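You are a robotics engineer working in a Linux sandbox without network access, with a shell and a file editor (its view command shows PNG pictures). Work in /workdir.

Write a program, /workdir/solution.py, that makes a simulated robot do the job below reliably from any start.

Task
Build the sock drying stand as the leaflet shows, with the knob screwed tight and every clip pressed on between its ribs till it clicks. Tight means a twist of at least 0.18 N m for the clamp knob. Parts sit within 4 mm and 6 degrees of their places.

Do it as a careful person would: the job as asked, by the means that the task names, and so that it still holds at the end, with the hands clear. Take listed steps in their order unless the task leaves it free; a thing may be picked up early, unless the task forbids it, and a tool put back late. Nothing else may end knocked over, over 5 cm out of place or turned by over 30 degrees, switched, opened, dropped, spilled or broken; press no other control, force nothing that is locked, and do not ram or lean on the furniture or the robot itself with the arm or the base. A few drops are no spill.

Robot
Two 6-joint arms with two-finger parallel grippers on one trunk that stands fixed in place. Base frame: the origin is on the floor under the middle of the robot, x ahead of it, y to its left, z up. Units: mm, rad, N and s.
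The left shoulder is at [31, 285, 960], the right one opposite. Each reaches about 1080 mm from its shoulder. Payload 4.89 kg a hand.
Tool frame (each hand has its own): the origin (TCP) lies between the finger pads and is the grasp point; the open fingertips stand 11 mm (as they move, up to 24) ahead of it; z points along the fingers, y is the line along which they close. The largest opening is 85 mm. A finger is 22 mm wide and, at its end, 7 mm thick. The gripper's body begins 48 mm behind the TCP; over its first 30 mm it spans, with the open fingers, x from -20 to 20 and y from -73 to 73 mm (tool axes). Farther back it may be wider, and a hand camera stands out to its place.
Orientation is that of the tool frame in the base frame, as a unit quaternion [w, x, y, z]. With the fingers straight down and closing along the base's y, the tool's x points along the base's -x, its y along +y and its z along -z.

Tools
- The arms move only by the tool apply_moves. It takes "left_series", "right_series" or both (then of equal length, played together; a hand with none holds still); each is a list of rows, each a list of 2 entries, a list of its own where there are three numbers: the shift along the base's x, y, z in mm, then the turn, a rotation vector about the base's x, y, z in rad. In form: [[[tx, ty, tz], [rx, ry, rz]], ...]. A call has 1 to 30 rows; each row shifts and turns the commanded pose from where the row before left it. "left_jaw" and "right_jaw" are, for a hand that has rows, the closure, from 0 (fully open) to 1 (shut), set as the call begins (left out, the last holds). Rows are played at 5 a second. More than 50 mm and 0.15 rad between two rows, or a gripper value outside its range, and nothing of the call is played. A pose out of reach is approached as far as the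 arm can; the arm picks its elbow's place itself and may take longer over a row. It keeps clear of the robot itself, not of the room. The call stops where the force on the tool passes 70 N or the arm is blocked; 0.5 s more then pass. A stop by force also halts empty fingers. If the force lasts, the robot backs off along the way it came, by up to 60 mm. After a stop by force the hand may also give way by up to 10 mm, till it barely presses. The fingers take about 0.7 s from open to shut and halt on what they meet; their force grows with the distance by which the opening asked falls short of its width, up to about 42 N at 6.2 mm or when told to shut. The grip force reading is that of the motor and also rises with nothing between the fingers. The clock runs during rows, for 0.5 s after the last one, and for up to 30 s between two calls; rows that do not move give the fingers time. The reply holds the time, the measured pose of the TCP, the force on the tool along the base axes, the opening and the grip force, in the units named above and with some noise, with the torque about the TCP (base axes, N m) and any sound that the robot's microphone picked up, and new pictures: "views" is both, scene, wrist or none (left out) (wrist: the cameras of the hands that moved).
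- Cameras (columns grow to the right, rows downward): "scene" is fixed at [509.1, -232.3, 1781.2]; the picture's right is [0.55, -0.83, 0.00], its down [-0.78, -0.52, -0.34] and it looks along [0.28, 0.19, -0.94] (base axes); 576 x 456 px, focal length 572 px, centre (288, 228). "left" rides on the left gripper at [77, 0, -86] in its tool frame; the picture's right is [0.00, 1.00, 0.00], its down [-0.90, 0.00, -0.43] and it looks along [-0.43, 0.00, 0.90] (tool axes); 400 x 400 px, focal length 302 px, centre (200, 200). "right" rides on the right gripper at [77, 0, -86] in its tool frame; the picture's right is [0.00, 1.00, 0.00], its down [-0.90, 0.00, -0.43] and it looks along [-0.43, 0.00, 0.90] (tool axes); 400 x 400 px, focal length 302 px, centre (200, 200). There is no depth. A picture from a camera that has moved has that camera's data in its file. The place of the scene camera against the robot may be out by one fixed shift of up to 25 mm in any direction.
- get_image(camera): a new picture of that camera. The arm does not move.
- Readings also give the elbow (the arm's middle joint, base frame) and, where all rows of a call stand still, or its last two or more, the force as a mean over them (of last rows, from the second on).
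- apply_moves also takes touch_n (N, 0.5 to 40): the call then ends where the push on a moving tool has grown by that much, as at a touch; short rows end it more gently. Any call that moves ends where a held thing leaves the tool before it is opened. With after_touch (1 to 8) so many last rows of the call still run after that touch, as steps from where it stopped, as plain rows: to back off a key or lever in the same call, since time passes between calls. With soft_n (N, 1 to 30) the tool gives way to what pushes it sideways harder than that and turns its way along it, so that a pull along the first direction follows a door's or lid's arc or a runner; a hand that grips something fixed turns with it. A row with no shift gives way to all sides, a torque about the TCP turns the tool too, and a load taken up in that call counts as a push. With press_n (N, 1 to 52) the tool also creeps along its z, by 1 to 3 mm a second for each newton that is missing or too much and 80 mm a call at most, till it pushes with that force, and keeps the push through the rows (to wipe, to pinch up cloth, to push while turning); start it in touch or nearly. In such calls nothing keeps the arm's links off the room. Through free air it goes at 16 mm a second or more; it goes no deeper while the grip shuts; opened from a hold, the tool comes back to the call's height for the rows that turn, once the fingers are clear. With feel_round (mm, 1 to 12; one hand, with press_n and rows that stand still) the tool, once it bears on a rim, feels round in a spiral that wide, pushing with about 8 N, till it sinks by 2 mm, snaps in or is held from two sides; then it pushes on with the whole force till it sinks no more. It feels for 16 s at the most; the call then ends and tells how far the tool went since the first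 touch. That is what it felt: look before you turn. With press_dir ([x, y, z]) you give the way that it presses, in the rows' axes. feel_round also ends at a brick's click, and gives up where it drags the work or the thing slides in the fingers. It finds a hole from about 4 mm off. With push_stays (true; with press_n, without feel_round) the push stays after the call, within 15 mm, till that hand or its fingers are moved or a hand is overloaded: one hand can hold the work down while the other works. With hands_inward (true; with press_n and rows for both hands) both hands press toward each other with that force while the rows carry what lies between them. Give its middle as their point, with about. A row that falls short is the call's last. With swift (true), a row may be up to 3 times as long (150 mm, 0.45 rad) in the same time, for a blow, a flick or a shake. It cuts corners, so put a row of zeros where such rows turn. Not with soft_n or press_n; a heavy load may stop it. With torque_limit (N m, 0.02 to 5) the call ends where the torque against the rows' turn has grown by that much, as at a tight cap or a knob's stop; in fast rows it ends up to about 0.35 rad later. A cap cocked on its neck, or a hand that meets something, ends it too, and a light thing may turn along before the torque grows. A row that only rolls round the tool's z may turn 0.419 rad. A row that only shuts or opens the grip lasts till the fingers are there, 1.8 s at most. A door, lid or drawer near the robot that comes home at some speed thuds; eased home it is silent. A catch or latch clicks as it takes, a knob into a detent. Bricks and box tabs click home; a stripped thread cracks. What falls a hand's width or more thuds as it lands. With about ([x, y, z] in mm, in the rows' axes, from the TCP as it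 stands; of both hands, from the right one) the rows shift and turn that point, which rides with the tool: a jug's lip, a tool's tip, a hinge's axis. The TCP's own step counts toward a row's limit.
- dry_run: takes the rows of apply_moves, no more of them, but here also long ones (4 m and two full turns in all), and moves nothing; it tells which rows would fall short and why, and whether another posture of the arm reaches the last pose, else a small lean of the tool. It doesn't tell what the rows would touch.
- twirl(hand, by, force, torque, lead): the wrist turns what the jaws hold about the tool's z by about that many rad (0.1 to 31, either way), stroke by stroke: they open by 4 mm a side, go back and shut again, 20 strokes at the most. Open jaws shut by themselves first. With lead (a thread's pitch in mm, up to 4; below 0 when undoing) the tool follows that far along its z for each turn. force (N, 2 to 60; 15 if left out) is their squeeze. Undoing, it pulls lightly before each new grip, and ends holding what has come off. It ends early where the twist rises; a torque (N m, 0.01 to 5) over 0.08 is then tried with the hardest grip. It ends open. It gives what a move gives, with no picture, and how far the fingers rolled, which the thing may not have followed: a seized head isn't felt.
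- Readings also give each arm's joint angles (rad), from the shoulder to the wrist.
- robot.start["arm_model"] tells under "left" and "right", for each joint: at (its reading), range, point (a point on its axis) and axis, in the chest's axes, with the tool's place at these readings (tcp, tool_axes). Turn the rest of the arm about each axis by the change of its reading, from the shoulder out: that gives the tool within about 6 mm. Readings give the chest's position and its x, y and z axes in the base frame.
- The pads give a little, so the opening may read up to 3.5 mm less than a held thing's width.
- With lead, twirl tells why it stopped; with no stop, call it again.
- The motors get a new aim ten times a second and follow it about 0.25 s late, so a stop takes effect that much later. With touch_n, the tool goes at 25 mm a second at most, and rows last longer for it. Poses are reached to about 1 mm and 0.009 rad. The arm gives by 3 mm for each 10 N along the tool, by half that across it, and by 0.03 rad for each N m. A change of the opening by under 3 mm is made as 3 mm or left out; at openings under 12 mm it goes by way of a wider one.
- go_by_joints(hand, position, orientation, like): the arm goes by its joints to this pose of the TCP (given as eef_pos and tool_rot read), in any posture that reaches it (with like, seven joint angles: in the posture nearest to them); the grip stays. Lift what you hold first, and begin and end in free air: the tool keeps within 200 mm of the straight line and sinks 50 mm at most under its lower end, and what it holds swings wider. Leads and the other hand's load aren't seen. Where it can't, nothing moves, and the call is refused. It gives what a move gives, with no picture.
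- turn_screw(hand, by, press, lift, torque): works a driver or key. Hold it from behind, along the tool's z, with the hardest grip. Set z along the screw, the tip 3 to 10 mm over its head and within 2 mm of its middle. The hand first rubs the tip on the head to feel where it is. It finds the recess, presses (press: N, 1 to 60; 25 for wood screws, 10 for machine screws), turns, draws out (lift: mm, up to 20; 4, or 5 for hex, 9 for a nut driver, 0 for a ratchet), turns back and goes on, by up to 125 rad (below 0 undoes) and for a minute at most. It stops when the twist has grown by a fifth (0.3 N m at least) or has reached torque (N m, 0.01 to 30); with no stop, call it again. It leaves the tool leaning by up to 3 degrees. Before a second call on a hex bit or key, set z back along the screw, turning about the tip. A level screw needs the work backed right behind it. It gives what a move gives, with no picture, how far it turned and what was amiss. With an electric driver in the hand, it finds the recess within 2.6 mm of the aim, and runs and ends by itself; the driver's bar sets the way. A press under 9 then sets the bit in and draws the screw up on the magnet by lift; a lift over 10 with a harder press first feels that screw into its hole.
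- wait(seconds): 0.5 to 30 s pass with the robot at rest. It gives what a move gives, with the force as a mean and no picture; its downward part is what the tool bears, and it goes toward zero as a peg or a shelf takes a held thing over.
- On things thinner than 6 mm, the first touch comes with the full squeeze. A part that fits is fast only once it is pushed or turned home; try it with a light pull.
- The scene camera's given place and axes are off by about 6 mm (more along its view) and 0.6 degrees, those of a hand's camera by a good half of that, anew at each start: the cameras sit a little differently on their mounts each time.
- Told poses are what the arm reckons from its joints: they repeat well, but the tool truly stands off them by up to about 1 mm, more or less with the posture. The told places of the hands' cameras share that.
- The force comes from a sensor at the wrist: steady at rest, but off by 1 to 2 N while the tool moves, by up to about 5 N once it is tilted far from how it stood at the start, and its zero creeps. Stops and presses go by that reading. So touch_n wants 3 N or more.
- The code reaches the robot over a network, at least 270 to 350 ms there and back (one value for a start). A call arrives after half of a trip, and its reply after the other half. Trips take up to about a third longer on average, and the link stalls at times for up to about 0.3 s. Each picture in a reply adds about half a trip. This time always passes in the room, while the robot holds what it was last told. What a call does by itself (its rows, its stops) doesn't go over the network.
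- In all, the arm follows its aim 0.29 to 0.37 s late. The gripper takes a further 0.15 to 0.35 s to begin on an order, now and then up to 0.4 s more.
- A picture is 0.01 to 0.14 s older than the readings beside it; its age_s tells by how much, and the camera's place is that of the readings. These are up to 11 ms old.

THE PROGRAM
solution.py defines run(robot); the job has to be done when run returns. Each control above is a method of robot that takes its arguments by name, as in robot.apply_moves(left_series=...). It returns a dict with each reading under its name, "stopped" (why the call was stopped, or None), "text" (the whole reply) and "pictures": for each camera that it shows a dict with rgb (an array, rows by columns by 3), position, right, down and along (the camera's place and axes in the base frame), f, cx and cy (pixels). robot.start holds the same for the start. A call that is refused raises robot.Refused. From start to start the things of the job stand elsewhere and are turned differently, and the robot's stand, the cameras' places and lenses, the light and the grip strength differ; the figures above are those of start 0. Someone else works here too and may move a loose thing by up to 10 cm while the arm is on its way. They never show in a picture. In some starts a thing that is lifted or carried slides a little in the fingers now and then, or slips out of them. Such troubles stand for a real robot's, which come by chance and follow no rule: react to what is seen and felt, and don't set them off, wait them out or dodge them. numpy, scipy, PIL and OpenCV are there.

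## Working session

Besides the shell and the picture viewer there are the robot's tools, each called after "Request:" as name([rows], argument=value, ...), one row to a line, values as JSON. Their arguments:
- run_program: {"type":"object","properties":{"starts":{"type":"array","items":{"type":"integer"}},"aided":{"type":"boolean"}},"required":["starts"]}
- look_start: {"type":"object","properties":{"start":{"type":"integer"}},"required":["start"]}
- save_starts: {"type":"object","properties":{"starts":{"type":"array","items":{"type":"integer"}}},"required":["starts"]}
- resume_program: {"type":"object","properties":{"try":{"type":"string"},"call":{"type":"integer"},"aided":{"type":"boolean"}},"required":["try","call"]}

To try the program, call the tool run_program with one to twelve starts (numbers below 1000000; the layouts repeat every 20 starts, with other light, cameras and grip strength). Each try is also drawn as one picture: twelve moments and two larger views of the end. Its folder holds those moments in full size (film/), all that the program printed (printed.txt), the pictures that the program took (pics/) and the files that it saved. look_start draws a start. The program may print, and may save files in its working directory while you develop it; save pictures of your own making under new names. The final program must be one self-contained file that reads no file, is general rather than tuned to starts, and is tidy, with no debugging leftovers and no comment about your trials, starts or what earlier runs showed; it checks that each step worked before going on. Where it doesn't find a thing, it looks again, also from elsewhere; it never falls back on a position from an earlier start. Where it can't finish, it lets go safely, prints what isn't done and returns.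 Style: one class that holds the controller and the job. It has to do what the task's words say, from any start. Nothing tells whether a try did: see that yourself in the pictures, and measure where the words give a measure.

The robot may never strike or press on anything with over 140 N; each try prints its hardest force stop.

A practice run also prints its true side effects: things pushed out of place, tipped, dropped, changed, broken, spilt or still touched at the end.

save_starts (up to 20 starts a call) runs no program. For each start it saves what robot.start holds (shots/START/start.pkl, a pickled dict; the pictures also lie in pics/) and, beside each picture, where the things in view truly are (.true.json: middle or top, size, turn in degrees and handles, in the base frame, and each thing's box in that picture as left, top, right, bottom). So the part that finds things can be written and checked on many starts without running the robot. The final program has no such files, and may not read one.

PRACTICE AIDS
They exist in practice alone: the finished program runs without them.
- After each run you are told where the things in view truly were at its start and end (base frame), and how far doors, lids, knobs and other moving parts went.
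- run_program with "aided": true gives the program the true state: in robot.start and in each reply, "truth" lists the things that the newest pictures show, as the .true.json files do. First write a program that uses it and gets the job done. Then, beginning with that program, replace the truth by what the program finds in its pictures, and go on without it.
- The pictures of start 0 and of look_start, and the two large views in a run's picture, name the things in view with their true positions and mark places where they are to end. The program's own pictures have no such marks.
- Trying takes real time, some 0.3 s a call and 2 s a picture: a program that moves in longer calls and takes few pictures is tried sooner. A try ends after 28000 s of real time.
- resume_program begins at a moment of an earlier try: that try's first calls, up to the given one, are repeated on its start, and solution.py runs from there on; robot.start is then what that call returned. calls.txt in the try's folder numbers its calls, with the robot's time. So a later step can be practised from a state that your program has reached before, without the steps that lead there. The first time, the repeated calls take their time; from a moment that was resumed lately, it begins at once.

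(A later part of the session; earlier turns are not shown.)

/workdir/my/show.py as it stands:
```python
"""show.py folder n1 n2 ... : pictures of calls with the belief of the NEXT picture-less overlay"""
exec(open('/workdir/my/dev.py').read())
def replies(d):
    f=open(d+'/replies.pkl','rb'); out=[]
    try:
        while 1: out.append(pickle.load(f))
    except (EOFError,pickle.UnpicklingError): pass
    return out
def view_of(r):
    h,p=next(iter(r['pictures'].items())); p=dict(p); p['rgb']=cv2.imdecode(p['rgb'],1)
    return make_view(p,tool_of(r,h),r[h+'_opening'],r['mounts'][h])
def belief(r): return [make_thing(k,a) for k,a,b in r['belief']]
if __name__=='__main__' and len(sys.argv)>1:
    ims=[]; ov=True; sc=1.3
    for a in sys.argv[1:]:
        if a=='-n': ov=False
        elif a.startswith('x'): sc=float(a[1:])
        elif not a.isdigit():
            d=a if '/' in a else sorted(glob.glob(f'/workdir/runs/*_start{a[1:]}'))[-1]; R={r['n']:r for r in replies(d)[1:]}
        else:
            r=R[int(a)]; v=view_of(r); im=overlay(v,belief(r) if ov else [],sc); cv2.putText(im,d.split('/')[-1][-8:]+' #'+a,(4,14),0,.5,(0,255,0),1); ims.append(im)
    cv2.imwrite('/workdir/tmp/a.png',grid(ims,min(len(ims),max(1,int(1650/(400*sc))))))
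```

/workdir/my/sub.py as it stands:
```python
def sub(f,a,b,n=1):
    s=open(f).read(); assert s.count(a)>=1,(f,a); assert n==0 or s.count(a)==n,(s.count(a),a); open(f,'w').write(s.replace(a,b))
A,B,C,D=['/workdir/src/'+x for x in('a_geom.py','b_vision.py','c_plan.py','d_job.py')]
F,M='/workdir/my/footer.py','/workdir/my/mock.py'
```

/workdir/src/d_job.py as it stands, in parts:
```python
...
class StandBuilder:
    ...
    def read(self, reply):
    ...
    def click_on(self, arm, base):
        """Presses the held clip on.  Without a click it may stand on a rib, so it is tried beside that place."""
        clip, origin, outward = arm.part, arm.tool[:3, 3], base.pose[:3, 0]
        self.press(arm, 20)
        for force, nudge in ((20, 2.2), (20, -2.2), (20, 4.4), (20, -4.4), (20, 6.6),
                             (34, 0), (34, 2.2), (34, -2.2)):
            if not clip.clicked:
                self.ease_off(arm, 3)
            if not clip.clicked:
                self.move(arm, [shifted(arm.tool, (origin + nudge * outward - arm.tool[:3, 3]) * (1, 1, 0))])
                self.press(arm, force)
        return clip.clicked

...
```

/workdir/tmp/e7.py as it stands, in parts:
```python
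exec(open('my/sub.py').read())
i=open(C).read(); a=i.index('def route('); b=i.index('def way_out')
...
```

```bash
cd /workdir && cat > tmp/e8.py <<'EOF'
exec(open('my/sub.py').read())
sub(D,'''        for force, nudge in ((20, 2.2), (20, -2.2), (20, 4.4), (20, -4.4), (20, 6.6),
                             (34, 0), (34, 2.2), (34, -2.2)):
''','''        for force, nudge in zip((20, 20, *[32] * 6), (2.2, -2.2, 0, 4.4, 2.2, -2.2, -4.4, 6.6)):
''')
EOF
python3 tmp/e8.py; cat my/colour.py; export OPENBLAS_NUM_THREADS=1; python3 my/colour.py 2>&1 | tail -30 | cut -c1-260
```

```text
"""colour.py [build]: recall of the colour maps and edge share of known things in all saved start pictures"""
exec(open('/workdir/my/lights.py').read().split("if __name__")[0])
import collections, multiprocessing
def mid(t): return middle_of(t) if t.kind!='arm' else placed(t.pose,(62,0,-1.5))
S=list(starts())
def view(n,h,st,mount=0*X): return make_view(st['pictures'][h],tool_of(st,h),85,mount)
def visible(v,m):
    px=project(v,np.array(m)); return abs(px[0]-200)<165 and 25<px[1]<370 and (px[1]<215 or abs(px[0]-200)<95)
def build(lay):
    LAY=pickle.load(open('my/layouts.pkl','rb')); lib={}; out=[]; SS=[s for s in S if s[0]%20==lay]
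    known=[make_thing(k,a) for k,a in LAY.get(lay,[])]
    extra=[t for t in known if t.kind in('batten','leaflet')]
    V=[]
    for n,h,st,T in SS:
        e,sh=mount_error(view(n,h,st)); V.append((e*(sh>.6),view(n,h,st,e*(sh>.6))))
    if not extra:
        for (n,h,st,T),(e,v) in zip(SS,V):
            if h=='left' and not extra: extra=find([v],'batten',[],1)
    for (n,h,st,T),(e,v) in zip(SS,V):
        for t in T:
            key=tuple(t['centre']); k=kind_of(t); m=np.array(t['centre'])
            if key in lib: continue
            c=[x for x in known if x.kind==k and norm(mid(x)-m)<8]
            if not c and visible(v,m): c=find([v],k,extra+[x for x in lib.values()],1,m)
            for x in c:
                if norm(mid(x)-m)<9 and abs(describe(x)[1]-t['tilt'])<6: lib[key]=make_thing(k,shifted(x.pose,(m-mid(x))*(1,1,0)))
    for (n,h,st,T),(e,v) in zip(SS,V):
        th=[x for x in lib.values() if visible(v,middle_of(x))]
        if not th: continue
        r=fit(v,th,[v.gripper]+without(list(lib.values()),*th),(8,8,2,.01,.01,.01),reaches=(10,7,4,2.5))
        out.append(dict(n=n,h=h,mount=e,things=[(x.kind,r.motion@x.pose) for x in list(lib.values())+extra],missing=[t['centre'] for t in T if tuple(t['centre']) not in lib]))
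    return out
def work(c):
    st=next(s[2] for s in S if s[0]==c['n']); v=view(c['n'],c['h'],st,c['mount']); th=[make_thing(k,a) for k,a in c['things']]; out=[]; name=f"{c['n']}{c['h'][0]}"
    for t in th:
        if t.kind=='leaflet' or not visible(v,middle_of(t)) or any(apart(m,middle_of(t))<70 for m in c['missing']): continue
        oth=without(th,t); r=fit(v,[t],[v.gripper]+oth,SEEN_BEFORE if t.kind!='batten' else ON_TABLE); x=make_thing(t.kind,r.motion@t.pose)
        a=coverage(v,evidence(v,t.kind,oth),x)
        if r.count>25: out.append((t.kind,r.share,a[0]/max(a[1],1),name,a[0]/LEAST_AREA[t.kind]))
    P=at_height(v,np.indices((400,400))[::-1].transpose(1,2,0),TABLE); on=(P[...,0]>660)&(P[...,0]<990)&(P[...,1]>-420)&(P[...,1]<560)
    m=silhouette(v,v.gripper.shape,v.gripper.pose)
    for t in th: m|=silhouette(v,t.shape,t.pose)
    for q in c['missing']: on&=apart(P,q)>110
    if not any(t.kind=='batten' for t in th): on&=P[...,1]<150
    on&=cv2.dilate(m,np.ones((13,13),np.uint8))==0
    if on.sum()>2000: out.append(('table',1-max(v.maps[k][on].mean() for k in ('white','yellow','blue','teal','grey')),1-v.maps['tan'][on].mean(),name,1))
    return out
if __name__=='__main__':
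  with multiprocessing.Pool(2) as p:
    if 'build' in sys.argv: pickle.dump(sum(p.map(build,range(20),1),[]),open('tmp/colour.pkl','wb'))
    C=pickle.load(open('tmp/colour.pkl','rb')); O=sum(p.map(work,C,8),[])
  G=collections.defaultdict(list)
  for o in O: G[o[0]].append(o)
  for k in sorted(G):
    s,c,ar=(np.array([o[j] for o in G[k]]) for j in (1,2,4))
    print(f'{k:7s} n{len(s):4d} share',np.percentile(s,[1,5,50]).round(2),*[f'{o[3]}:{o[1]:.2f}' for o in sorted(G[k],key=lambda o:o[1])[:4]],'| cover',np.percentile(c,[1,5,50]).round(2),*[f'{o[3]}:{o[2]:.2f}' for o in sorted(G[k],key=lambda o:o[2])[:4]],'| area',np.percentile(ar,[1,5,50]).round(1))
multiprocessing.pool.RemoteTraceback: 
"""
Traceback (most recent call last):
  File "/workdir/my/colour.py", line 38, in work
    a=coverage(v,evidence(v,t.kind,oth),x)
TypeError: coverage() missing 1 required positional argument: 'others'
"""

The above exception was the direct cause of the following exception:

Traceback (most recent call last):
  File "/workdir/my/colour.py", line 51, in <module>
    C=pickle.load(open('tmp/colour.pkl','rb')); O=sum(p.map(work,C,8),[])
                                                      ~~~~~^^^^^^^^^^
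TypeError: coverage() missing 1 required positional argument: 'others'
```

```bash
cd /workdir && sed -i 's/evidence(v,t.kind,oth),x)/evidence(v,t.kind,oth),x,oth)/' my/colour.py; export OPENBLAS_NUM_THREADS=1; time python3 my/colour.py 2>&1 | tail -30 | cut -c1-260; cat my/cshow.py
```

```text
arm     n 270 share [0.55 0.77 0.96] 203l:0.35 246l:0.40 236l:0.54 208l:0.56 | cover [0.49 0.63 0.92] 246l:0.25 203l:0.40 208l:0.49 233l:0.49 | area [2.1 2.9 4.2]
batten  n  63 share [0.5  0.62 0.79] 17l:0.48 279l:0.51 259l:0.52 236l:0.61 | cover [0.71 0.75 0.85] 233l:0.67 205l:0.73 277l:0.74 222l:0.75 | area [2.1 2.4 4. ]
blue    n 328 share [0.75 0.82 0.92] 12r:0.67 208r:0.68 243r:0.73 12r:0.75 | cover [0.8  0.94 0.98] 243r:0.55 12r:0.76 208r:0.77 12r:0.79 | area [2.7 3.2 4.6]
foot    n  13 share [0.78 0.81 0.93] 239l:0.77 247l:0.83 279l:0.87 278l:0.89 | cover [0.94 0.94 0.97] 247l:0.93 227l:0.94 239l:0.95 226l:0.97 | area [2.9 2.9 3.4]
hub     n  54 share [0.93 0.95 1.  ] 265r:0.93 221r:0.93 259r:0.95 214r:0.96 | cover [0.95 0.96 0.99] 10r:0.95 254r:0.95 270r:0.95 264r:0.97 | area [3.  3.8 4.4]
knob    n  18 share [0.87 0.88 0.95] 270r:0.87 274r:0.89 246r:0.90 258r:0.91 | cover [0.99 0.99 0.99] 254r:0.99 246r:0.99 258r:0.99 270r:0.99 | area [3.2 3.6 3.9]
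pole    n  82 share [0.92 0.95 0.97] 249l:0.92 229l:0.92 268l:0.94 238l:0.94 | cover [0.92 0.93 0.95] 229l:0.92 246l:0.93 221l:0.93 239l:0.93 | area [2.5 2.7 3.3]
table   n 197 share [1. 1. 1.] 237l:1.00 259r:1.00 243r:1.00 219r:1.00 | cover [0.92 0.98 1.  ] 243r:0.91 218l:0.92 218r:0.92 268l:0.96 | area [1. 1. 1.]
yellow  n 266 share [0.75 0.79 0.9 ] 216r:0.70 12r:0.73 256r:0.74 17r:0.75 | cover [0.81 0.91 0.99] 223r:0.77 266r:0.78 223r:0.78 275r:0.82 | area [3.5 4.  5.8]
"""cshow.py 246l 112#5 ...: picture and colour maps"""
exec(open('/workdir/my/show.py').read().split("if __name__")[0])
ims=[]
for a in sys.argv[1:]:
    if '#' in a:
        s,n=a.split('#'); v=view_of({r['n']:r for r in replies(sorted(glob.glob(f'/workdir/runs/*_start{s}'))[-1])[1:]}[int(n)])
    else:
        h=HANDS[a[-1]=='r']; st=pickle.load(open(f'/workdir/shots/{a[:-1]}/start.pkl','rb')); v=make_view(st['pictures'][h],tool_of(st,h),85,0*X)
    im=np.hstack([v.rgb[...,::-1].astype(np.uint8),mapimg(v)]); cv2.putText(im,a,(4,14),0,.5,(0,255,0),1); ims.append(im)
cv2.imwrite('/workdir/tmp/a.png',grid(ims,2))
real	0m11.805s
user	0m22.162s
sys	0m0.345s
```

```bash
cd /workdir && python3 my/cshow.py 203l 246l 109#101 112#5 114#180 243r
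```

```text
(no output)
```

View /workdir/tmp/a.png

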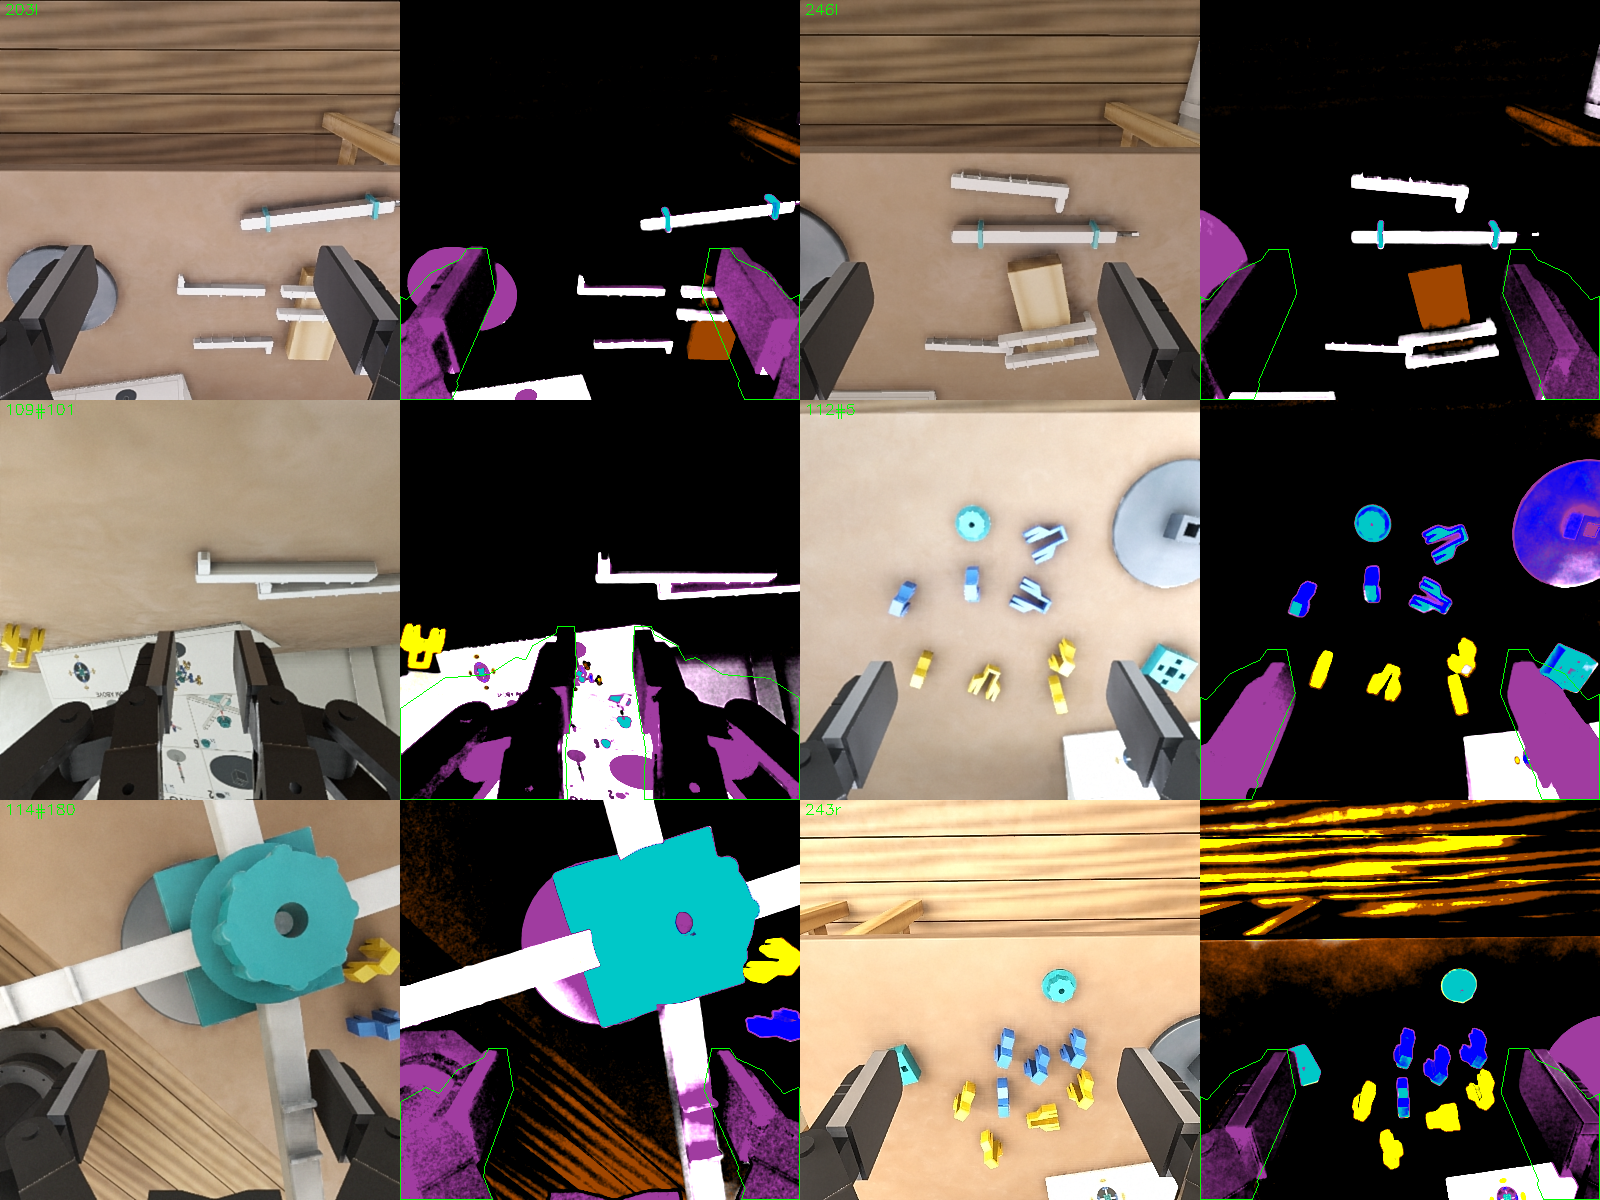

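```bash
cd /workdir; wc -l src/*.py; cat build.sh; ls runs | tail -5; cat my/all.sh
```

```text
   208 src/a_geom.py
   441 src/b_vision.py
   346 src/c_plan.py
   912 src/d_job.py
  1907 total
#!/bin/sh
# usage: build.sh [dev]
cd /workdir; cat src/[a-d]_*.py > tmp/clean.py
if [ "$1" = dev ]; then cat tmp/clean.py my/footer.py > solution.py; else cp tmp/clean.py solution.py; fi
python3 -m py_compile solution.py && wc -l solution.py
010_start112
010_start114
010_start117
010_start118
010_start119
#!/bin/bash
# all.sh layouts... : two mock processes
export OPENBLAS_NUM_THREADS=1; cd /workdir
printf '%s\n' "$@" | xargs -P2 -n1 python3 my/mock.py 2>&1 | grep -v 'setbacks;\|^ *$' | cut -c1-${W:-420}
```

```bash
cd /workdir; cat src/b_vision.py
```

```text
# ---------------------------------------------------------------------------- vision

# How far a fit may shift (mm) and turn (rad) a thing from where it is thought to be.
ON_TABLE = (15, 15, 0.05, 1e-3, 1e-3, 0.3)
SEEN_BEFORE = (2.5, 2.5, 0.05, 1e-3, 1e-3, 0.04)
AS_GRASPED = (1.0, 0.3, 0.5, 0.003, 0.01, 0.003)
SLID = (2, 0.3, 2, 0.003, 0.02, 0.003)
SWUNG = (5, 0.3, 5, 0.003, 0.15, 0.003)
SQUARED = (15, 15, 0.05, 1e-3, 1e-3, 2e-3)
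OFFERED = (2, 2, 0.7, 0.005, 0.005, 0.02)

TABLE_MIDDLE = make_shape([("brown", box((x, x + 80), (y, y + 140), (TABLE - 1, TABLE)))
                           for x in range(660, 1050, 80) for y in range(-420, 550, 140)])
PADS = make_shape([("dark", np.array([(x, side * y, z) for y in (42.5, 44.5) for x, z in
                                      ((11, -27), (11, 7.5), (8.5, 10), (-8.5, 10), (-11, 7.5), (-11, -27))]))
                   for side in (1, -1)])


def rest(kind, rotation, headings, period=2 * np.pi, usual=True, lift=0.0):
    """One way for a thing to lie on a level top, at evenly spread headings."""
    return Record(usual=usual, poses=[pose(lift * Z, Z * period * k / headings) @ lying(kind, rotation)
                                      for k in range(headings)])


def clip_rests(kind):
    return [rest(kind, 0 * X, 12, np.pi), rest(kind, QUARTER * Y, 24),
            rest(kind, np.pi * X, 12, np.pi, usual=False), rest(kind, QUARTER * X, 24, usual=False),
            rest(kind, 113 * DEGREE * X, 24, usual=False)]


RESTS = dict(
    foot=[rest("foot", 0 * X, 6, QUARTER)],
    batten=[rest("batten", 0 * X, 24, np.pi)],
    hub=[rest("hub", 0 * X, 9, QUARTER), rest("hub", QUARTER * X, 12, np.pi, usual=False)],
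    pole=[rest("pole", QUARTER * Y, 72)],
    knob=[rest("knob", 0 * X, 3, QUARTER / 2), rest("knob", np.pi * X, 1, usual=False),
          rest("knob", -109 * DEGREE * X, 18, usual=False)],
    arm=[rest("arm", QUARTER * X, 48), rest("arm", -QUARTER * X, 48), rest("arm", 8.9 * DEGREE * Y, 48),
         rest("arm", np.pi * X, 48, usual=False)],
    blue=clip_rests("blue"), yellow=clip_rests("yellow"))
ACROSS_BATTEN = rest("arm", 0 * X, 48, lift=-20)
LEAST_AREA = dict(foot=6000, batten=2000, hub=900, pole=1100, knob=450, arm=550, blue=300, yellow=300)
SUPPORTS = dict(batten=BATTEN_TOP, foot=DISC_TOP)


def ramp(values, low, high):
    return np.clip((values - low) / (high - low), 0, 1)


def colour_maps(rgb, on_table):
    """How far each pixel is of each colour (0 to 1), with the table's brown as the reference."""
    log = np.log(cv2.GaussianBlur(rgb, (0, 0), 0.6) + 4)
    red, blue, light = log[..., 0] - log[..., 1], log[..., 2] - log[..., 1], log.mean(2)
    glare = ramp(log.max(2), 5.2, 5.4)      # there the colours fade, and the cast with them
    pale_cool, pale_bluish = glare * ramp(-red, 0.04, 0.1), ramp(blue, 0.04, 0.075)
    pale_yellow = glare * ramp(-blue - 3 * np.maximum(red, 0), 0.03, 0.09)
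    table = np.array([0.2, -0.26, 5.0])
    brown = (red > 0.03) & (blue < -0.05) & (blue > -0.6) & (light > 4.2)
    brown &= on_table | ((brown & on_table).sum() < 2000)
    for _ in range(2):
        if brown.sum() > 2000:
            table = np.array([np.median(values[brown]) for values in (red, blue, light)])
        brown &= (red > table[0] - 0.08) & (blue < table[1] + 0.09)
    gain = 0.46 / np.clip(table[0] - table[1] + 0.12, 0.28, 0.46)    # in a strong light all colours are paler
    red, blue, light = gain * (red - table[0]) + 0.2, gain * (blue - table[1]) - 0.26, light - table[2]
    warmth, yellowness = (red - blue) / 0.46, -1.3 * red - blue
    lit = ramp(light, -1.5, -1.1)
    cool = np.maximum(ramp(-red, 0.1, 0.22) * lit, pale_cool)
    bluish = (1 - glare) * ramp((blue + 0.26) / np.maximum(0.2 - red, 0.05), 0.45, 0.58) + glare * pale_bluish
    neutral = ramp(warmth, 0.7, 0.45) * (1 - cool) * (1 - pale_yellow)
    return dict(
        blue=np.maximum(ramp(blue - red, 0.1, 0.28) * lit, pale_cool) * bluish, teal=cool * (1 - bluish),
        yellow=np.maximum(ramp(yellowness, 0.24, 0.4) * ramp(-blue, 0.3, 0.45) * lit, pale_yellow),
        white=neutral * ramp(light + 0.3 * warmth, 0.1, 0.25), steel=neutral,
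        grey=neutral * ramp(warmth, 0.55, 0.3) * ramp(light, 0.45, 0.25),
        tan=ramp(yellowness + 0.4 * np.maximum(light, 0), 0.08, 0.16) * ramp(warmth, 0.5, 0.7) * ramp(light, -0.4, -0.2),
        dark=ramp(light, -0.3, -0.7))


def make_view(picture, tool, opening, mount):
    """A hand camera's picture; mount is what that camera's told place lacks, in tool axes."""
    rgb = np.asarray(picture["rgb"], np.float32)
    view = Record(
        rgb=rgb, size=rgb.shape[:2], focal=picture["f"],
        eye=np.array(picture["position"], float) + tool[:3, :3] @ mount,
        axes=np.array([picture[name] for name in ("right", "down", "along")], float),
        centre=np.array([picture["cx"], picture["cy"]]) - 0.5,
        gripper=Record(shape=gripper_shape(round(opening)), pose=tool))
    view.maps = colour_maps(rgb, silhouette(view, TABLE_MIDDLE, np.eye(4)) > 0)
    return view


def project(view, points):
    local = (points - view.eye) @ view.axes.T
    return view.centre + view.focal * local[..., :2] / np.maximum(local[..., 2:], 5)


def in_view(view, point):
    return np.abs(project(view, point) - view.centre).max() < 0.5 * view.size[0]


def rays(view, pixels):
    return unit((pixels - view.centre) / view.focal @ view.axes[:2] + view.axes[2])


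def at_height(view, pixels, z):
    """Where the rays of these pixels come down to a height."""
    along = rays(view, pixels)
    return view.eye + along * (z - view.eye[2]) / np.minimum(along[..., 2:], -0.05)


def sample(image, pixels):
    """An image's values between its pixels, at an array of rows of places."""
    pixels = pixels.astype(np.float32)
    return cv2.remap(image, pixels[..., 0], pixels[..., 1], cv2.INTER_LINEAR, borderMode=cv2.BORDER_REPLICATE)


def silhouette(view, shape, at, colour=None):
    """The mask of a shape in a view, or of its solids of one colour."""
    mask = np.zeros(view.size, np.uint8)
    pixels = np.round(np.clip(project(view, placed(at, shape.corners)), -3000, 3000) * 16).astype(np.int32)
    for corners, own_colour in zip(np.split(pixels, shape.splits), shape.colours):
        if colour in (None, own_colour):
            cv2.fillConvexPoly(mask, cv2.convexHull(corners), 1, shift=4)
    return mask


def first_hits(view, pixels, things):
    """The distance, the colour and the thing's index of what the ray of each pixel meets first."""
    along = rays(view, pixels)
    depth, colour, owner = np.full(len(along), np.inf), np.full(len(along), "", "U8"), np.full(len(along), -1)
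    for index, thing in enumerate(things):
        way = middle_of(thing) - view.eye
        near = np.nonzero(way @ way - np.maximum(along @ way, 0) ** 2 < thing.shape.radius ** 2)[0]
        if len(near):
            planes = thing.shape.planes
            slope = planes[..., :3] @ (along[near] @ thing.pose[:3, :3]).T + 1e-9
            reach = -(planes @ np.append(placed(inverse(thing.pose), view.eye), 1))[..., None] / slope
            enter = np.where(slope < 0, reach, 0).max(1)
            enter[enter >= np.where(slope > 0, reach, np.inf).min(1)] = np.inf
            nearer = enter.min(0) < depth[near]
            hit = near[nearer]
            depth[hit], owner[hit] = enter.min(0)[nearer], index
            colour[hit] = thing.shape.colours[enter.argmin(0)[nearer]]
    return depth, colour, owner


def outline(view, thing, others):
    """Points along those edges of a thing that should show, with their outward normals in the view."""
    edges = thing.shape.edges
    eye = np.append(placed(inverse(thing.pose), view.eye), 1)
    a, b, near = project(view, placed(thing.pose, [edges.a, edges.b, edges.near]))
    shows = ((edges.first @ eye > 0) != (edges.second @ eye > 0)) & ~np.isin(edges.colour, ("mirror", "steel"))
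    if thing.shape is SHAPES["pole"] and thing.pose[2, 0] > -0.9:
        shows &= edges.colour != "white"    # the polished pole looks white only where it faces up
    counts = np.where(shows, np.clip((norm(b - a, axis=1) - 1) // 2.5, 0, 70), 0).astype(int)
    edge = np.repeat(np.arange(len(counts)), counts)
    share = (np.arange(len(edge)) - (np.cumsum(counts) - counts)[edge] + 1) / (counts[edge] + 1)
    points = placed(thing.pose, edges.a[edge] + share[:, None] * (edges.b - edges.a)[edge])
    pixels, normals = project(view, points), unit((b - a)[edge][:, ::-1] * (1, -1))
    normals *= np.sign(((pixels - near[edge]) * normals).sum(1))[:, None]
    colours, rim = edges.colour[edge], edges.rim[edge]
    depth, colour, owner = (values.reshape(2, -1) for values in first_hits(
        view, np.vstack([pixels - normals, pixels + 2 * normals]), [thing, *others]))
    keep = ((owner[0] == 0) & (colour[0] == colours) & (rim | (colour[1] != colours))
            & (depth[1] > norm(points - view.eye, axis=1) - 4)
            & (np.minimum(pixels, np.array(view.size[::-1]) - 1 - pixels).min(1) > 3))
    return points[keep], pixels[keep], normals[keep], colours[keep], rim[keep]


def outlines(view, things, others):
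    """The outlines of several things, which may hide one another, as one."""
    parts = [outline(view, thing, without(things, thing) + others) for thing in things]
    return Record(**dict(zip(("points", "pixels", "normals", "colours", "rim"), map(np.concatenate, zip(*parts)))))


def edge_offsets(view, line, reach):
    """How far out along each normal the picture's edge lies (px), and how clear it is (0 to 1)."""
    steps = np.arange(-reach - 2, reach + 2.1, 0.5)
    spots = line.pixels[:, None] + steps[:, None] * line.normals[:, None]
    aside = 0.6 * (line.normals[:, ::-1] * (1, -1))[:, None]
    rgb = (sample(view.rgb, spots + aside) + sample(view.rgb, spots - aside)) / 2
    within = np.zeros(spots.shape[:2])
    for colour in set(line.colours):
        within[line.colours == colour] = sample(view.maps[colour], spots[line.colours == colour])
    if line.rim.any():
        light = rgb[line.rim].mean(2)
        within[line.rim] *= ramp(light / (np.percentile(light * within[line.rim], 75) + 1), 0.55, 0.85)
    slope = norm(rgb[:, 5:-3] - rgb[:, 3:-5], axis=2)
    leaves = np.clip(within[:, :-8] - within[:, 8:], 0, 1)
    steps = steps[4:-4]
    merit = np.sqrt(slope) * (0.1 + leaves) * (1 - 0.4 * (steps / reach) ** 2)
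    merit[:, 1:-1] *= (slope[:, 1:-1] >= slope[:, :-2]) & (slope[:, 1:-1] >= slope[:, 2:])
    best, row = merit[:, 1:-1].argmax(1) + 1, np.arange(len(merit))
    before, peak, after = (slope[row, best + k] for k in (-1, 0, 1))
    offsets = steps[best] + 0.25 * (after - before) / np.maximum(2 * peak - before - after, 1e-3)
    return offsets, ramp(peak, 3, 12) * (0.15 + 0.85 * leaves[row, best]) * (merit[row, best] > 0)


def fit(view, things, others, spread, frame=None, reaches=(7, 4, 2.5, 2), start=np.eye(4)):
    """Moves things as one body onto the picture's edges, as far as spread allows in frame's axes.

    Gives that motion, the number of edge points, the share of them that found their edge,
    and the least such share among those that face one way.
    """
    frame = pose(middle_of(things[0])) if frame is None else frame
    stiffness = np.diag(1 / np.array([*spread, 0.4]) ** 2)
    change, motion = np.append(start[:3, 3], [*turn_between(np.eye(4), start), 0]), frame @ start @ inverse(frame)
    for reach in reaches:
        line = outlines(view, [Record(shape=thing.shape, pose=motion @ thing.pose) for thing in things], others)
        if len(line.points) < 8:
            return Record(motion=np.eye(4), count=0, share=0.0, weakest=0.0)
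        offsets, clarity = edge_offsets(view, line, reach)
        wanted, points = (line.pixels * line.normals).sum(1) + offsets, placed(inverse(motion), line.points)
        for scale in reach * np.array([1, 0.5, 0.3, 0.3]):
            world = placed(motion, points)
            pixels = project(view, world)
            misses = wanted - (pixels * line.normals).sum(1) - change[6]
            lean = ((pixels - view.centre) * line.normals).sum(1, keepdims=True)
            pull = ((view.focal * line.normals @ view.axes[:2] - lean * view.axes[2])
                    / ((world - view.eye) @ view.axes[2])[:, None])
            slopes = np.column_stack([pull @ frame[:3, :3], np.cross(world - frame[:3, 3], pull) @ frame[:3, :3],
                                      np.ones(len(pull))])
            weighted = slopes.T * (0.7 * clarity / (1 + (misses / scale) ** 2))
            change += np.linalg.solve(weighted @ slopes + stiffness, weighted @ misses - stiffness @ change)
            motion = frame @ pose(change[:3], change[3:6]) @ inverse(frame)
    found, weights = ramp(clarity, 0.1, 0.4) * ramp(np.abs(misses), 1.6, 0.8), 1 + 2 * line.rim
    facing = (line.normals @ drum(1, (0,), 36)[:18, :2].T) ** 8
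    return Record(motion=motion, count=len(found), share=np.average(found, weights=weights),
                  weakest=((found @ facing + 1) / (facing.sum(0) + 1)).min())


def best_fit(view, things, others, spread, frame, starts, reaches=(12, 7, 4, 2.5, 2)):
    """The best of the fits from where the things are thought to be and from further starts."""
    best = fit(view, things, others, spread, frame, reaches)
    for start in starts:
        if best.share > 0.8 and best.weakest > 0.6:
            break
        result = fit(view, things, others, spread, frame, reaches, start)
        if result.share + result.weakest > best.share + best.weakest + 0.1 and result.count > best.count / 2:
            best = result
    return best


def mount_error(view):
    """What a camera's told place lacks (tool axes), from where it sees its open fingers' pads."""
    tool = view.gripper.pose
    result = best_fit(view, [Record(shape=PADS, pose=tool)], [], (6, 6, 6, 1e-3, 1e-3, 1e-3), tool,
                      map(pose, box((-4, 4), (-3, 3), (-6, 6))), (14, 8, 4, 2, 2))
    return -(inverse(tool) @ result.motion @ tool)[:3, 3], result.share


def evidence(view, kind, others):
    """For each colour of a kind: 1 where a pixel has it, -1 where not, 0 where other things may be."""
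    hidden = silhouette(view, view.gripper.shape, view.gripper.pose)
    for other in others:
        if other.kind not in (*SUPPORTS, "wall"):
            hidden |= silhouette(view, other.shape, other.pose)
    hidden = cv2.dilate(hidden, np.ones((5, 5), np.uint8))
    doubt = np.max([view.maps[colour] for colour in ("blue", "yellow", "teal", "white", "steel", "dark")], 0)
    if kind == "batten":
        hidden |= cv2.dilate((view.maps["white"] > 0.5).astype(np.uint8), np.ones((5, 5), np.uint8))
    return {colour: (1 - hidden) * (view.maps[colour] - (1 - view.maps[colour]) * (1 - 0.7 * doubt))
            for colour in set(SHAPES[kind].colours) - {"mirror"}}


def support_under(point, others, margin=0.0):
    """The batten or the foot, if one of them lies under a point."""
    for other in others:
        if other.kind in SUPPORTS and distance_to(other, [(*point[:2], TABLE + 0.01)])[0] < margin:
            return other
    return None


def guesses(view, kind, maps, pixel, others, again=True):
    """For each way of resting, the poses near a pixel whose silhouettes cover the most evidence."""
    shape, spot = SHAPES[kind], at_height(view, pixel, TABLE + 12)
    rests = [(None, way) for way in RESTS[kind]]
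    support = support_under(spot, others, 0.7 * shape.radius) if kind not in SUPPORTS else None
    if support:
        rests += [(support, way) for way in RESTS[kind] + [ACROSS_BATTEN] * (kind == "arm" and support.kind == "batten")]
    axes = tool_axes(unit(spot - view.eye), unit(np.cross(spot - view.eye, view.axes[0]))).T
    per_mm, half = min(0.7, 50 / shape.radius), 1.1 * shape.radius
    small, large = (Record(eye=view.eye, axes=axes, focal=per_mm * norm(spot - view.eye),
                           size=(2 * reach + 1,) * 2, centre=np.full(2, reach))
                    for reach in (int(half * per_mm), int(1.8 * half * per_mm)))
    grid = project(view, view.eye + 100 * rays(large, np.indices(large.size)[::-1].transpose(1, 2, 0)))
    seen = np.minimum(grid, np.array(view.size[::-1]) - 1 - grid).min(2) >= 0
    windows = {colour: sample(cv2.GaussianBlur(values, (3, 3), 0), grid) * seen for colour, values in maps.items()}
    kept = []
    for support, way in rests:
        scored = []
        for at in way.poses:
            middle = placed(at, shape.middle) + (SUPPORTS[support.kind] * Z if support else 0)
            at = shifted(at, at_height(view, pixel, middle[2]) - placed(at, shape.middle))
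            scores = sum(cv2.matchTemplate(window, silhouette(small, shape, at, colour).astype(np.float32),
                                           cv2.TM_CCORR) for colour, window in windows.items())
            _, score, _, corner = cv2.minMaxLoc(scores)
            place = at_height(large, corner + small.centre, middle[2])
            if kind in SUPPORTS or support_under(place, others) is support:
                scored.append((score, way.usual, shifted(at, place - placed(at, shape.middle))))
        chosen = []
        for option in sorted(scored, key=lambda option: -option[0]):
            differs = all(norm(turn_between(option[2], other[2])) > 0.6 for other in chosen)
            if len(way.poses) < 7 or differs and len(chosen) < 2:
                chosen.append(option)
        kept += chosen
    best, _, at = max(kept, key=lambda option: option[0], default=(0, True, pose(spot - shape.middle)))
    if again and apart(placed(at, shape.middle), spot) > 25:    # the silhouettes hold only near the pixel
        return guesses(view, kind, maps, project(view, placed(at, shape.middle)), others, False)
    return [(usual, at) for score, usual, at in kept if score > 0.55 * best]


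def settled(view, thing, others):
    """The pose in which a long part, seen in a level one, comes to rest on what lies under it."""
    at, slopes = thing.pose, np.linspace(-0.4, 0.4, 161)
    pixel = project(view, middle_of(thing))
    along = unit(at[:3, thing.shape.half.argmax()] * (1, 1, 0))
    ground = [other for other in others if other.kind in COUNTS and not other.base]
    for _ in range(3):
        middle, points = placed(at, thing.shape.middle), placed(at, part_points(thing.kind))
        overhead = Record(eye=middle + 1e6 * Z, axes=np.array([X, -Y, -Z]), focal=1e6, centre=0)
        heights = np.maximum(overhead.eye[2] - first_hits(overhead, project(overhead, points), ground)[0], TABLE)
        lifts = (heights - points[:, 2] - np.outer(slopes, (points - middle) @ along)).max(1)
        at = (pose(at_height(view, pixel, middle[2] + lifts.min()), slopes[lifts.argmin()] * np.cross(along, Z))
              @ pose(-middle) @ at)
    return at


def coverage(view, maps, thing, others):
    """The evidence that a thing's silhouette covers, all that it could, and what it explains, in square mm.

    Also gives the share of its surroundings that has its colours too.
    """
    mask, scale = silhouette(view, thing.shape, thing.pose), norm(middle_of(thing) - view.eye) / view.focal
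    pixels = np.argwhere(mask)[:, ::-1]
    stride = 1 + len(pixels) // 3000
    pixels = pixels[::stride]
    _, colours, owner = first_hits(view, pixels, [thing, *others])
    values = np.concatenate([maps[colour][tuple(pixels[(colours == colour) & (owner == 0)].T[::-1])] for colour in maps])
    gaps, alike = cv2.distanceTransform(1 - mask, cv2.DIST_L2, 3) * scale, np.max(list(maps.values()), 0).clip(0)
    areas = np.array([stride * values.sum(), stride * np.abs(values).sum(), alike[gaps <= 2].sum()]) * scale ** 2
    around = alike[(gaps > 3) & (gaps < 12)]
    return *areas, around.sum() / max(len(around), 1)


def judge(views, all_maps, kind, others, at):
    """Fits a guess to the first view and weighs it against the evidence and the edges of them all."""
    thing, areas, edges = make_thing(kind, at), [], np.zeros(2)
    for view, maps in zip(views, all_maps):
        if view is views[0]:
            result = fit(view, [thing], [view.gripper, *others], ON_TABLE)
            thing.pose = at = result.motion @ at
        else:
            result = fit(view, [thing], [view.gripper, *others], SEEN_BEFORE, reaches=(5, 2.5, 2))
            at = result.motion @ thing.pose
        areas.append(coverage(view, maps, make_thing(kind, at), others))
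        edges += result.count * np.array([result.share, 1])
    thing.covered, seen, thing.explained, _ = np.sum(areas, 0)
    thing.share = edges[0] / max(edges[1], 1)
    thing.fair = (thing.covered > (0.7 if kind in SUPPORTS else 0.35) * seen and areas[0][1] > LEAST_AREA[kind]
                  and thing.share > (0.7 if kind == "arm" and areas[0][3] > 0.35 else 0.5))
    return thing


def seeds(view, maps, kind):
    """The middles of the patches where a kind may lie, each with its promise and its mask."""
    mask = (np.max([maps[colour] for colour in maps if colour != "steel"], 0) > 0.3).astype(np.uint8)
    if kind == "pole":    # its colours blend where they meet
        mask = cv2.morphologyEx(mask, cv2.MORPH_CLOSE, np.ones((5, 5), np.uint8))
    unseen = np.pad(np.abs(list(maps.values())).max(0)[2:-2, 2:-2] < 1e-6, 2, constant_values=True)
    unseen = cv2.dilate(unseen.astype(np.uint8), np.ones((5, 5), np.uint8))
    count, labels, stats, middles = cv2.connectedComponentsWithStats(mask)
    cut = np.bincount(labels[unseen > 0], minlength=count)
    for label in range(1, count):
        spot = at_height(view, middles[label], TABLE + 12)
        area = stats[label, cv2.CC_STAT_AREA] * (norm(spot - view.eye) / view.focal) ** 2
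        if area > LEAST_AREA[kind] and 540 < spot[0] < 1230 and abs(spot[1]) < 720:
            patch = labels == label
            if kind != "pole" or (maps["teal"][patch] > 0.3).sum() > 15:
                promise = min(area / LEAST_AREA[kind], 3) - cut[label] / 10 - norm(middles[label] - view.centre) / 200
                yield promise, middles[label], patch


def find(views, kind, others, count, near=None):
    """Finds up to so many things of a kind, besides the others, that lie at rest in the views."""
    found, rejected = [], [np.zeros(view.size, bool) for view in views]
    for _ in range(count + 5):
        if len(found) == count:
            break
        all_maps = [evidence(view, kind, others + found) for view in views]
        options = []
        for index, view in enumerate(views):
            for promise, pixel, patch in seeds(view, all_maps[index], kind):
                way = 0 if near is None else norm(at_height(view, pixel, near[2]) - near)
                if rejected[index][patch].mean() < 0.5:
                    options.append((promise - way / 5, index, pixel, patch))
        if not options:
            break
        _, index, pixel, patch = max(options, key=lambda option: option[0])
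        spot = at_height(views[index], pixel, TABLE + 12)
        order = [index] + [k for k, view in enumerate(views) if k != index and in_view(view, spot)]
        weigh = functools.partial(judge, [views[k] for k in order], [all_maps[k] for k in order], kind, others + found)
        judged = [(weigh(at), usual) for usual, at in guesses(views[index], kind, all_maps[index], pixel, others + found)]
        for level, usual in list(judged) if near is not None and kind in ("pole", "arm") else ():
            at = settled(views[index], level, others)
            if np.abs(at - level.pose).max() > 2:    # what has been dropped may lean on something
                judged.append((weigh(at), usual))
        fair = [(thing, 1 if usual else 0.85) for thing, usual in judged if thing.fair]
        if fair:
            most = max(thing.explained for thing, _ in fair)
            weight = 3.5 if kind == "arm" else 0    # only the small peg tells an arm's ends apart
            scores = [(thing.covered - weight * (most - thing.explained)) * thing.share * odds for thing, odds in fair]
            found.append(fair[np.argmax(scores)][0])
        else:
            rejected[index] |= patch
    return found


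def find_leaflet(views):
    """The leaflet, from the longest straight white edge that faces the robot; views look away from it."""
    points = []
    for view in views:
        free = cv2.dilate(silhouette(view, view.gripper.shape, view.gripper.pose), np.ones((9, 9), np.uint8)) == 0
        pale = view.maps["steel"] > 0.5
        rows, columns = np.nonzero(pale[1:] & ~pale[:-1] & free[1:])
        points.append(at_height(view, np.column_stack([columns, rows + 1.0]), TABLE)[:, :2])
    points = np.unique(np.round(np.vstack(points) / 3) * 3, axis=0)
    points = points[(points[:, 0] > 800) & (points[:, 0] < 1200) & (np.abs(points[:, 1]) < 650)]
    best, most = None, 50
    for heading in np.arange(-45, 46) * DEGREE:
        depth, side = (points @ turn(heading * Z)[:2, :2]).T
        cells = np.histogram2d(depth, side, (np.arange(300, 1500, 3), np.arange(-1400, 1400, 4)))[0]
        cells = cv2.dilate((cells > 0).astype(np.float32), np.ones((3, 1), np.uint8))
        votes = cv2.GaussianBlur(cv2.boxFilter(cells, -1, (105, 1), normalize=False), (9, 3), 0)
        _, score, _, (column, row) = cv2.minMaxLoc(votes)
        if score > most:
            best, most = pose(rotation=heading * Z) @ pose((301.5 + 3 * row, 4 * column - 1398, TABLE)), score
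    return None if best is None else make_thing("leaflet", best)
```

```bash
cd /workdir; ./build.sh dev; P=0.12 W=300 my/all.sh 0:1 1:2 4:1 5:1 8:1 11:2 13:1 15:1 16:1 12:2 2>&1 | tail -40
```

```text
1998 solution.py
      86s the hub is not where it was. 176s the arm does not go into its seat.
Traceback (most recent call last):
  File "/workdir/my/mock.py", line 180, in <module>
    M = Mock(lay, seed, float(os.environ.get('P', 0))); t0 = time.time()
  File "/workdir/my/mock.py", line 49, in __init__
    s.things = [make_thing(k, at.copy()) for k, at in LAY[layout]]
                                                      ~~~^^^^^^^^
KeyError: 8
Traceback (most recent call last):
  File "/workdir/my/mock.py", line 180, in <module>
    M = Mock(lay, seed, float(os.environ.get('P', 0))); t0 = time.time()
  File "/workdir/my/mock.py", line 49, in __init__
    s.things = [make_thing(k, at.copy()) for k, at in LAY[layout]]
                                                      ~~~^^^^^^^^
KeyError: 11
Traceback (most recent call last):
  File "/workdir/my/mock.py", line 180, in <module>
    M = Mock(lay, seed, float(os.environ.get('P', 0))); t0 = time.time()
  File "/workdir/my/mock.py", line 49, in __init__
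    s.things = [make_thing(k, at.copy()) for k, at in LAY[layout]]
                                                      ~~~^^^^^^^^
KeyError: 13
Traceback (most recent call last):
  File "/workdir/my/mock.py", line 180, in <module>
    M = Mock(lay, seed, float(os.environ.get('P', 0))); t0 = time.time()
  File "/workdir/my/mock.py", line 49, in __init__
    s.things = [make_thing(k, at.copy()) for k, at in LAY[layout]]
                                                      ~~~^^^^^^^^
KeyError: 15
Traceback (most recent call last):
  File "/workdir/my/mock.py", line 180, in <module>
    M = Mock(lay, seed, float(os.environ.get('P', 0))); t0 = time.time()
  File "/workdir/my/mock.py", line 49, in __init__
    s.things = [make_thing(k, at.copy()) for k, at in LAY[layout]]
                                                      ~~~^^^^^^^^
KeyError: 16
== 4:1: built 15/15 screw 37.9 stops 33 presses 11 sim 1043s wall 56s 423s moved knob; 756s slip yellow; 815s moved yellow; 954s slip yellow; 961s moved yellow 
      202s the arm does not go into its seat. 427s the knob is not where it was. 756s the yellow slipped out of the hand. 816s the yellow is not where it was. 954s the yellow slipped out of the hand. 964s the yellow is not where it was.
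== 12:2: built 15/15 screw 37.9 stops 32 presses 11 sim 984s wall 47s 39s slid; 98s moved pole; 257s slid; 320s moved arm; 595s slid; 774s slip yellow; 876s slip yellow 
      102s the pole is not where it was. 304s the arm does not go into its seat. 321s the arm is not where it was. 774s the yellow slipped out of the hand. 876s the yellow slipped out of the hand.
```

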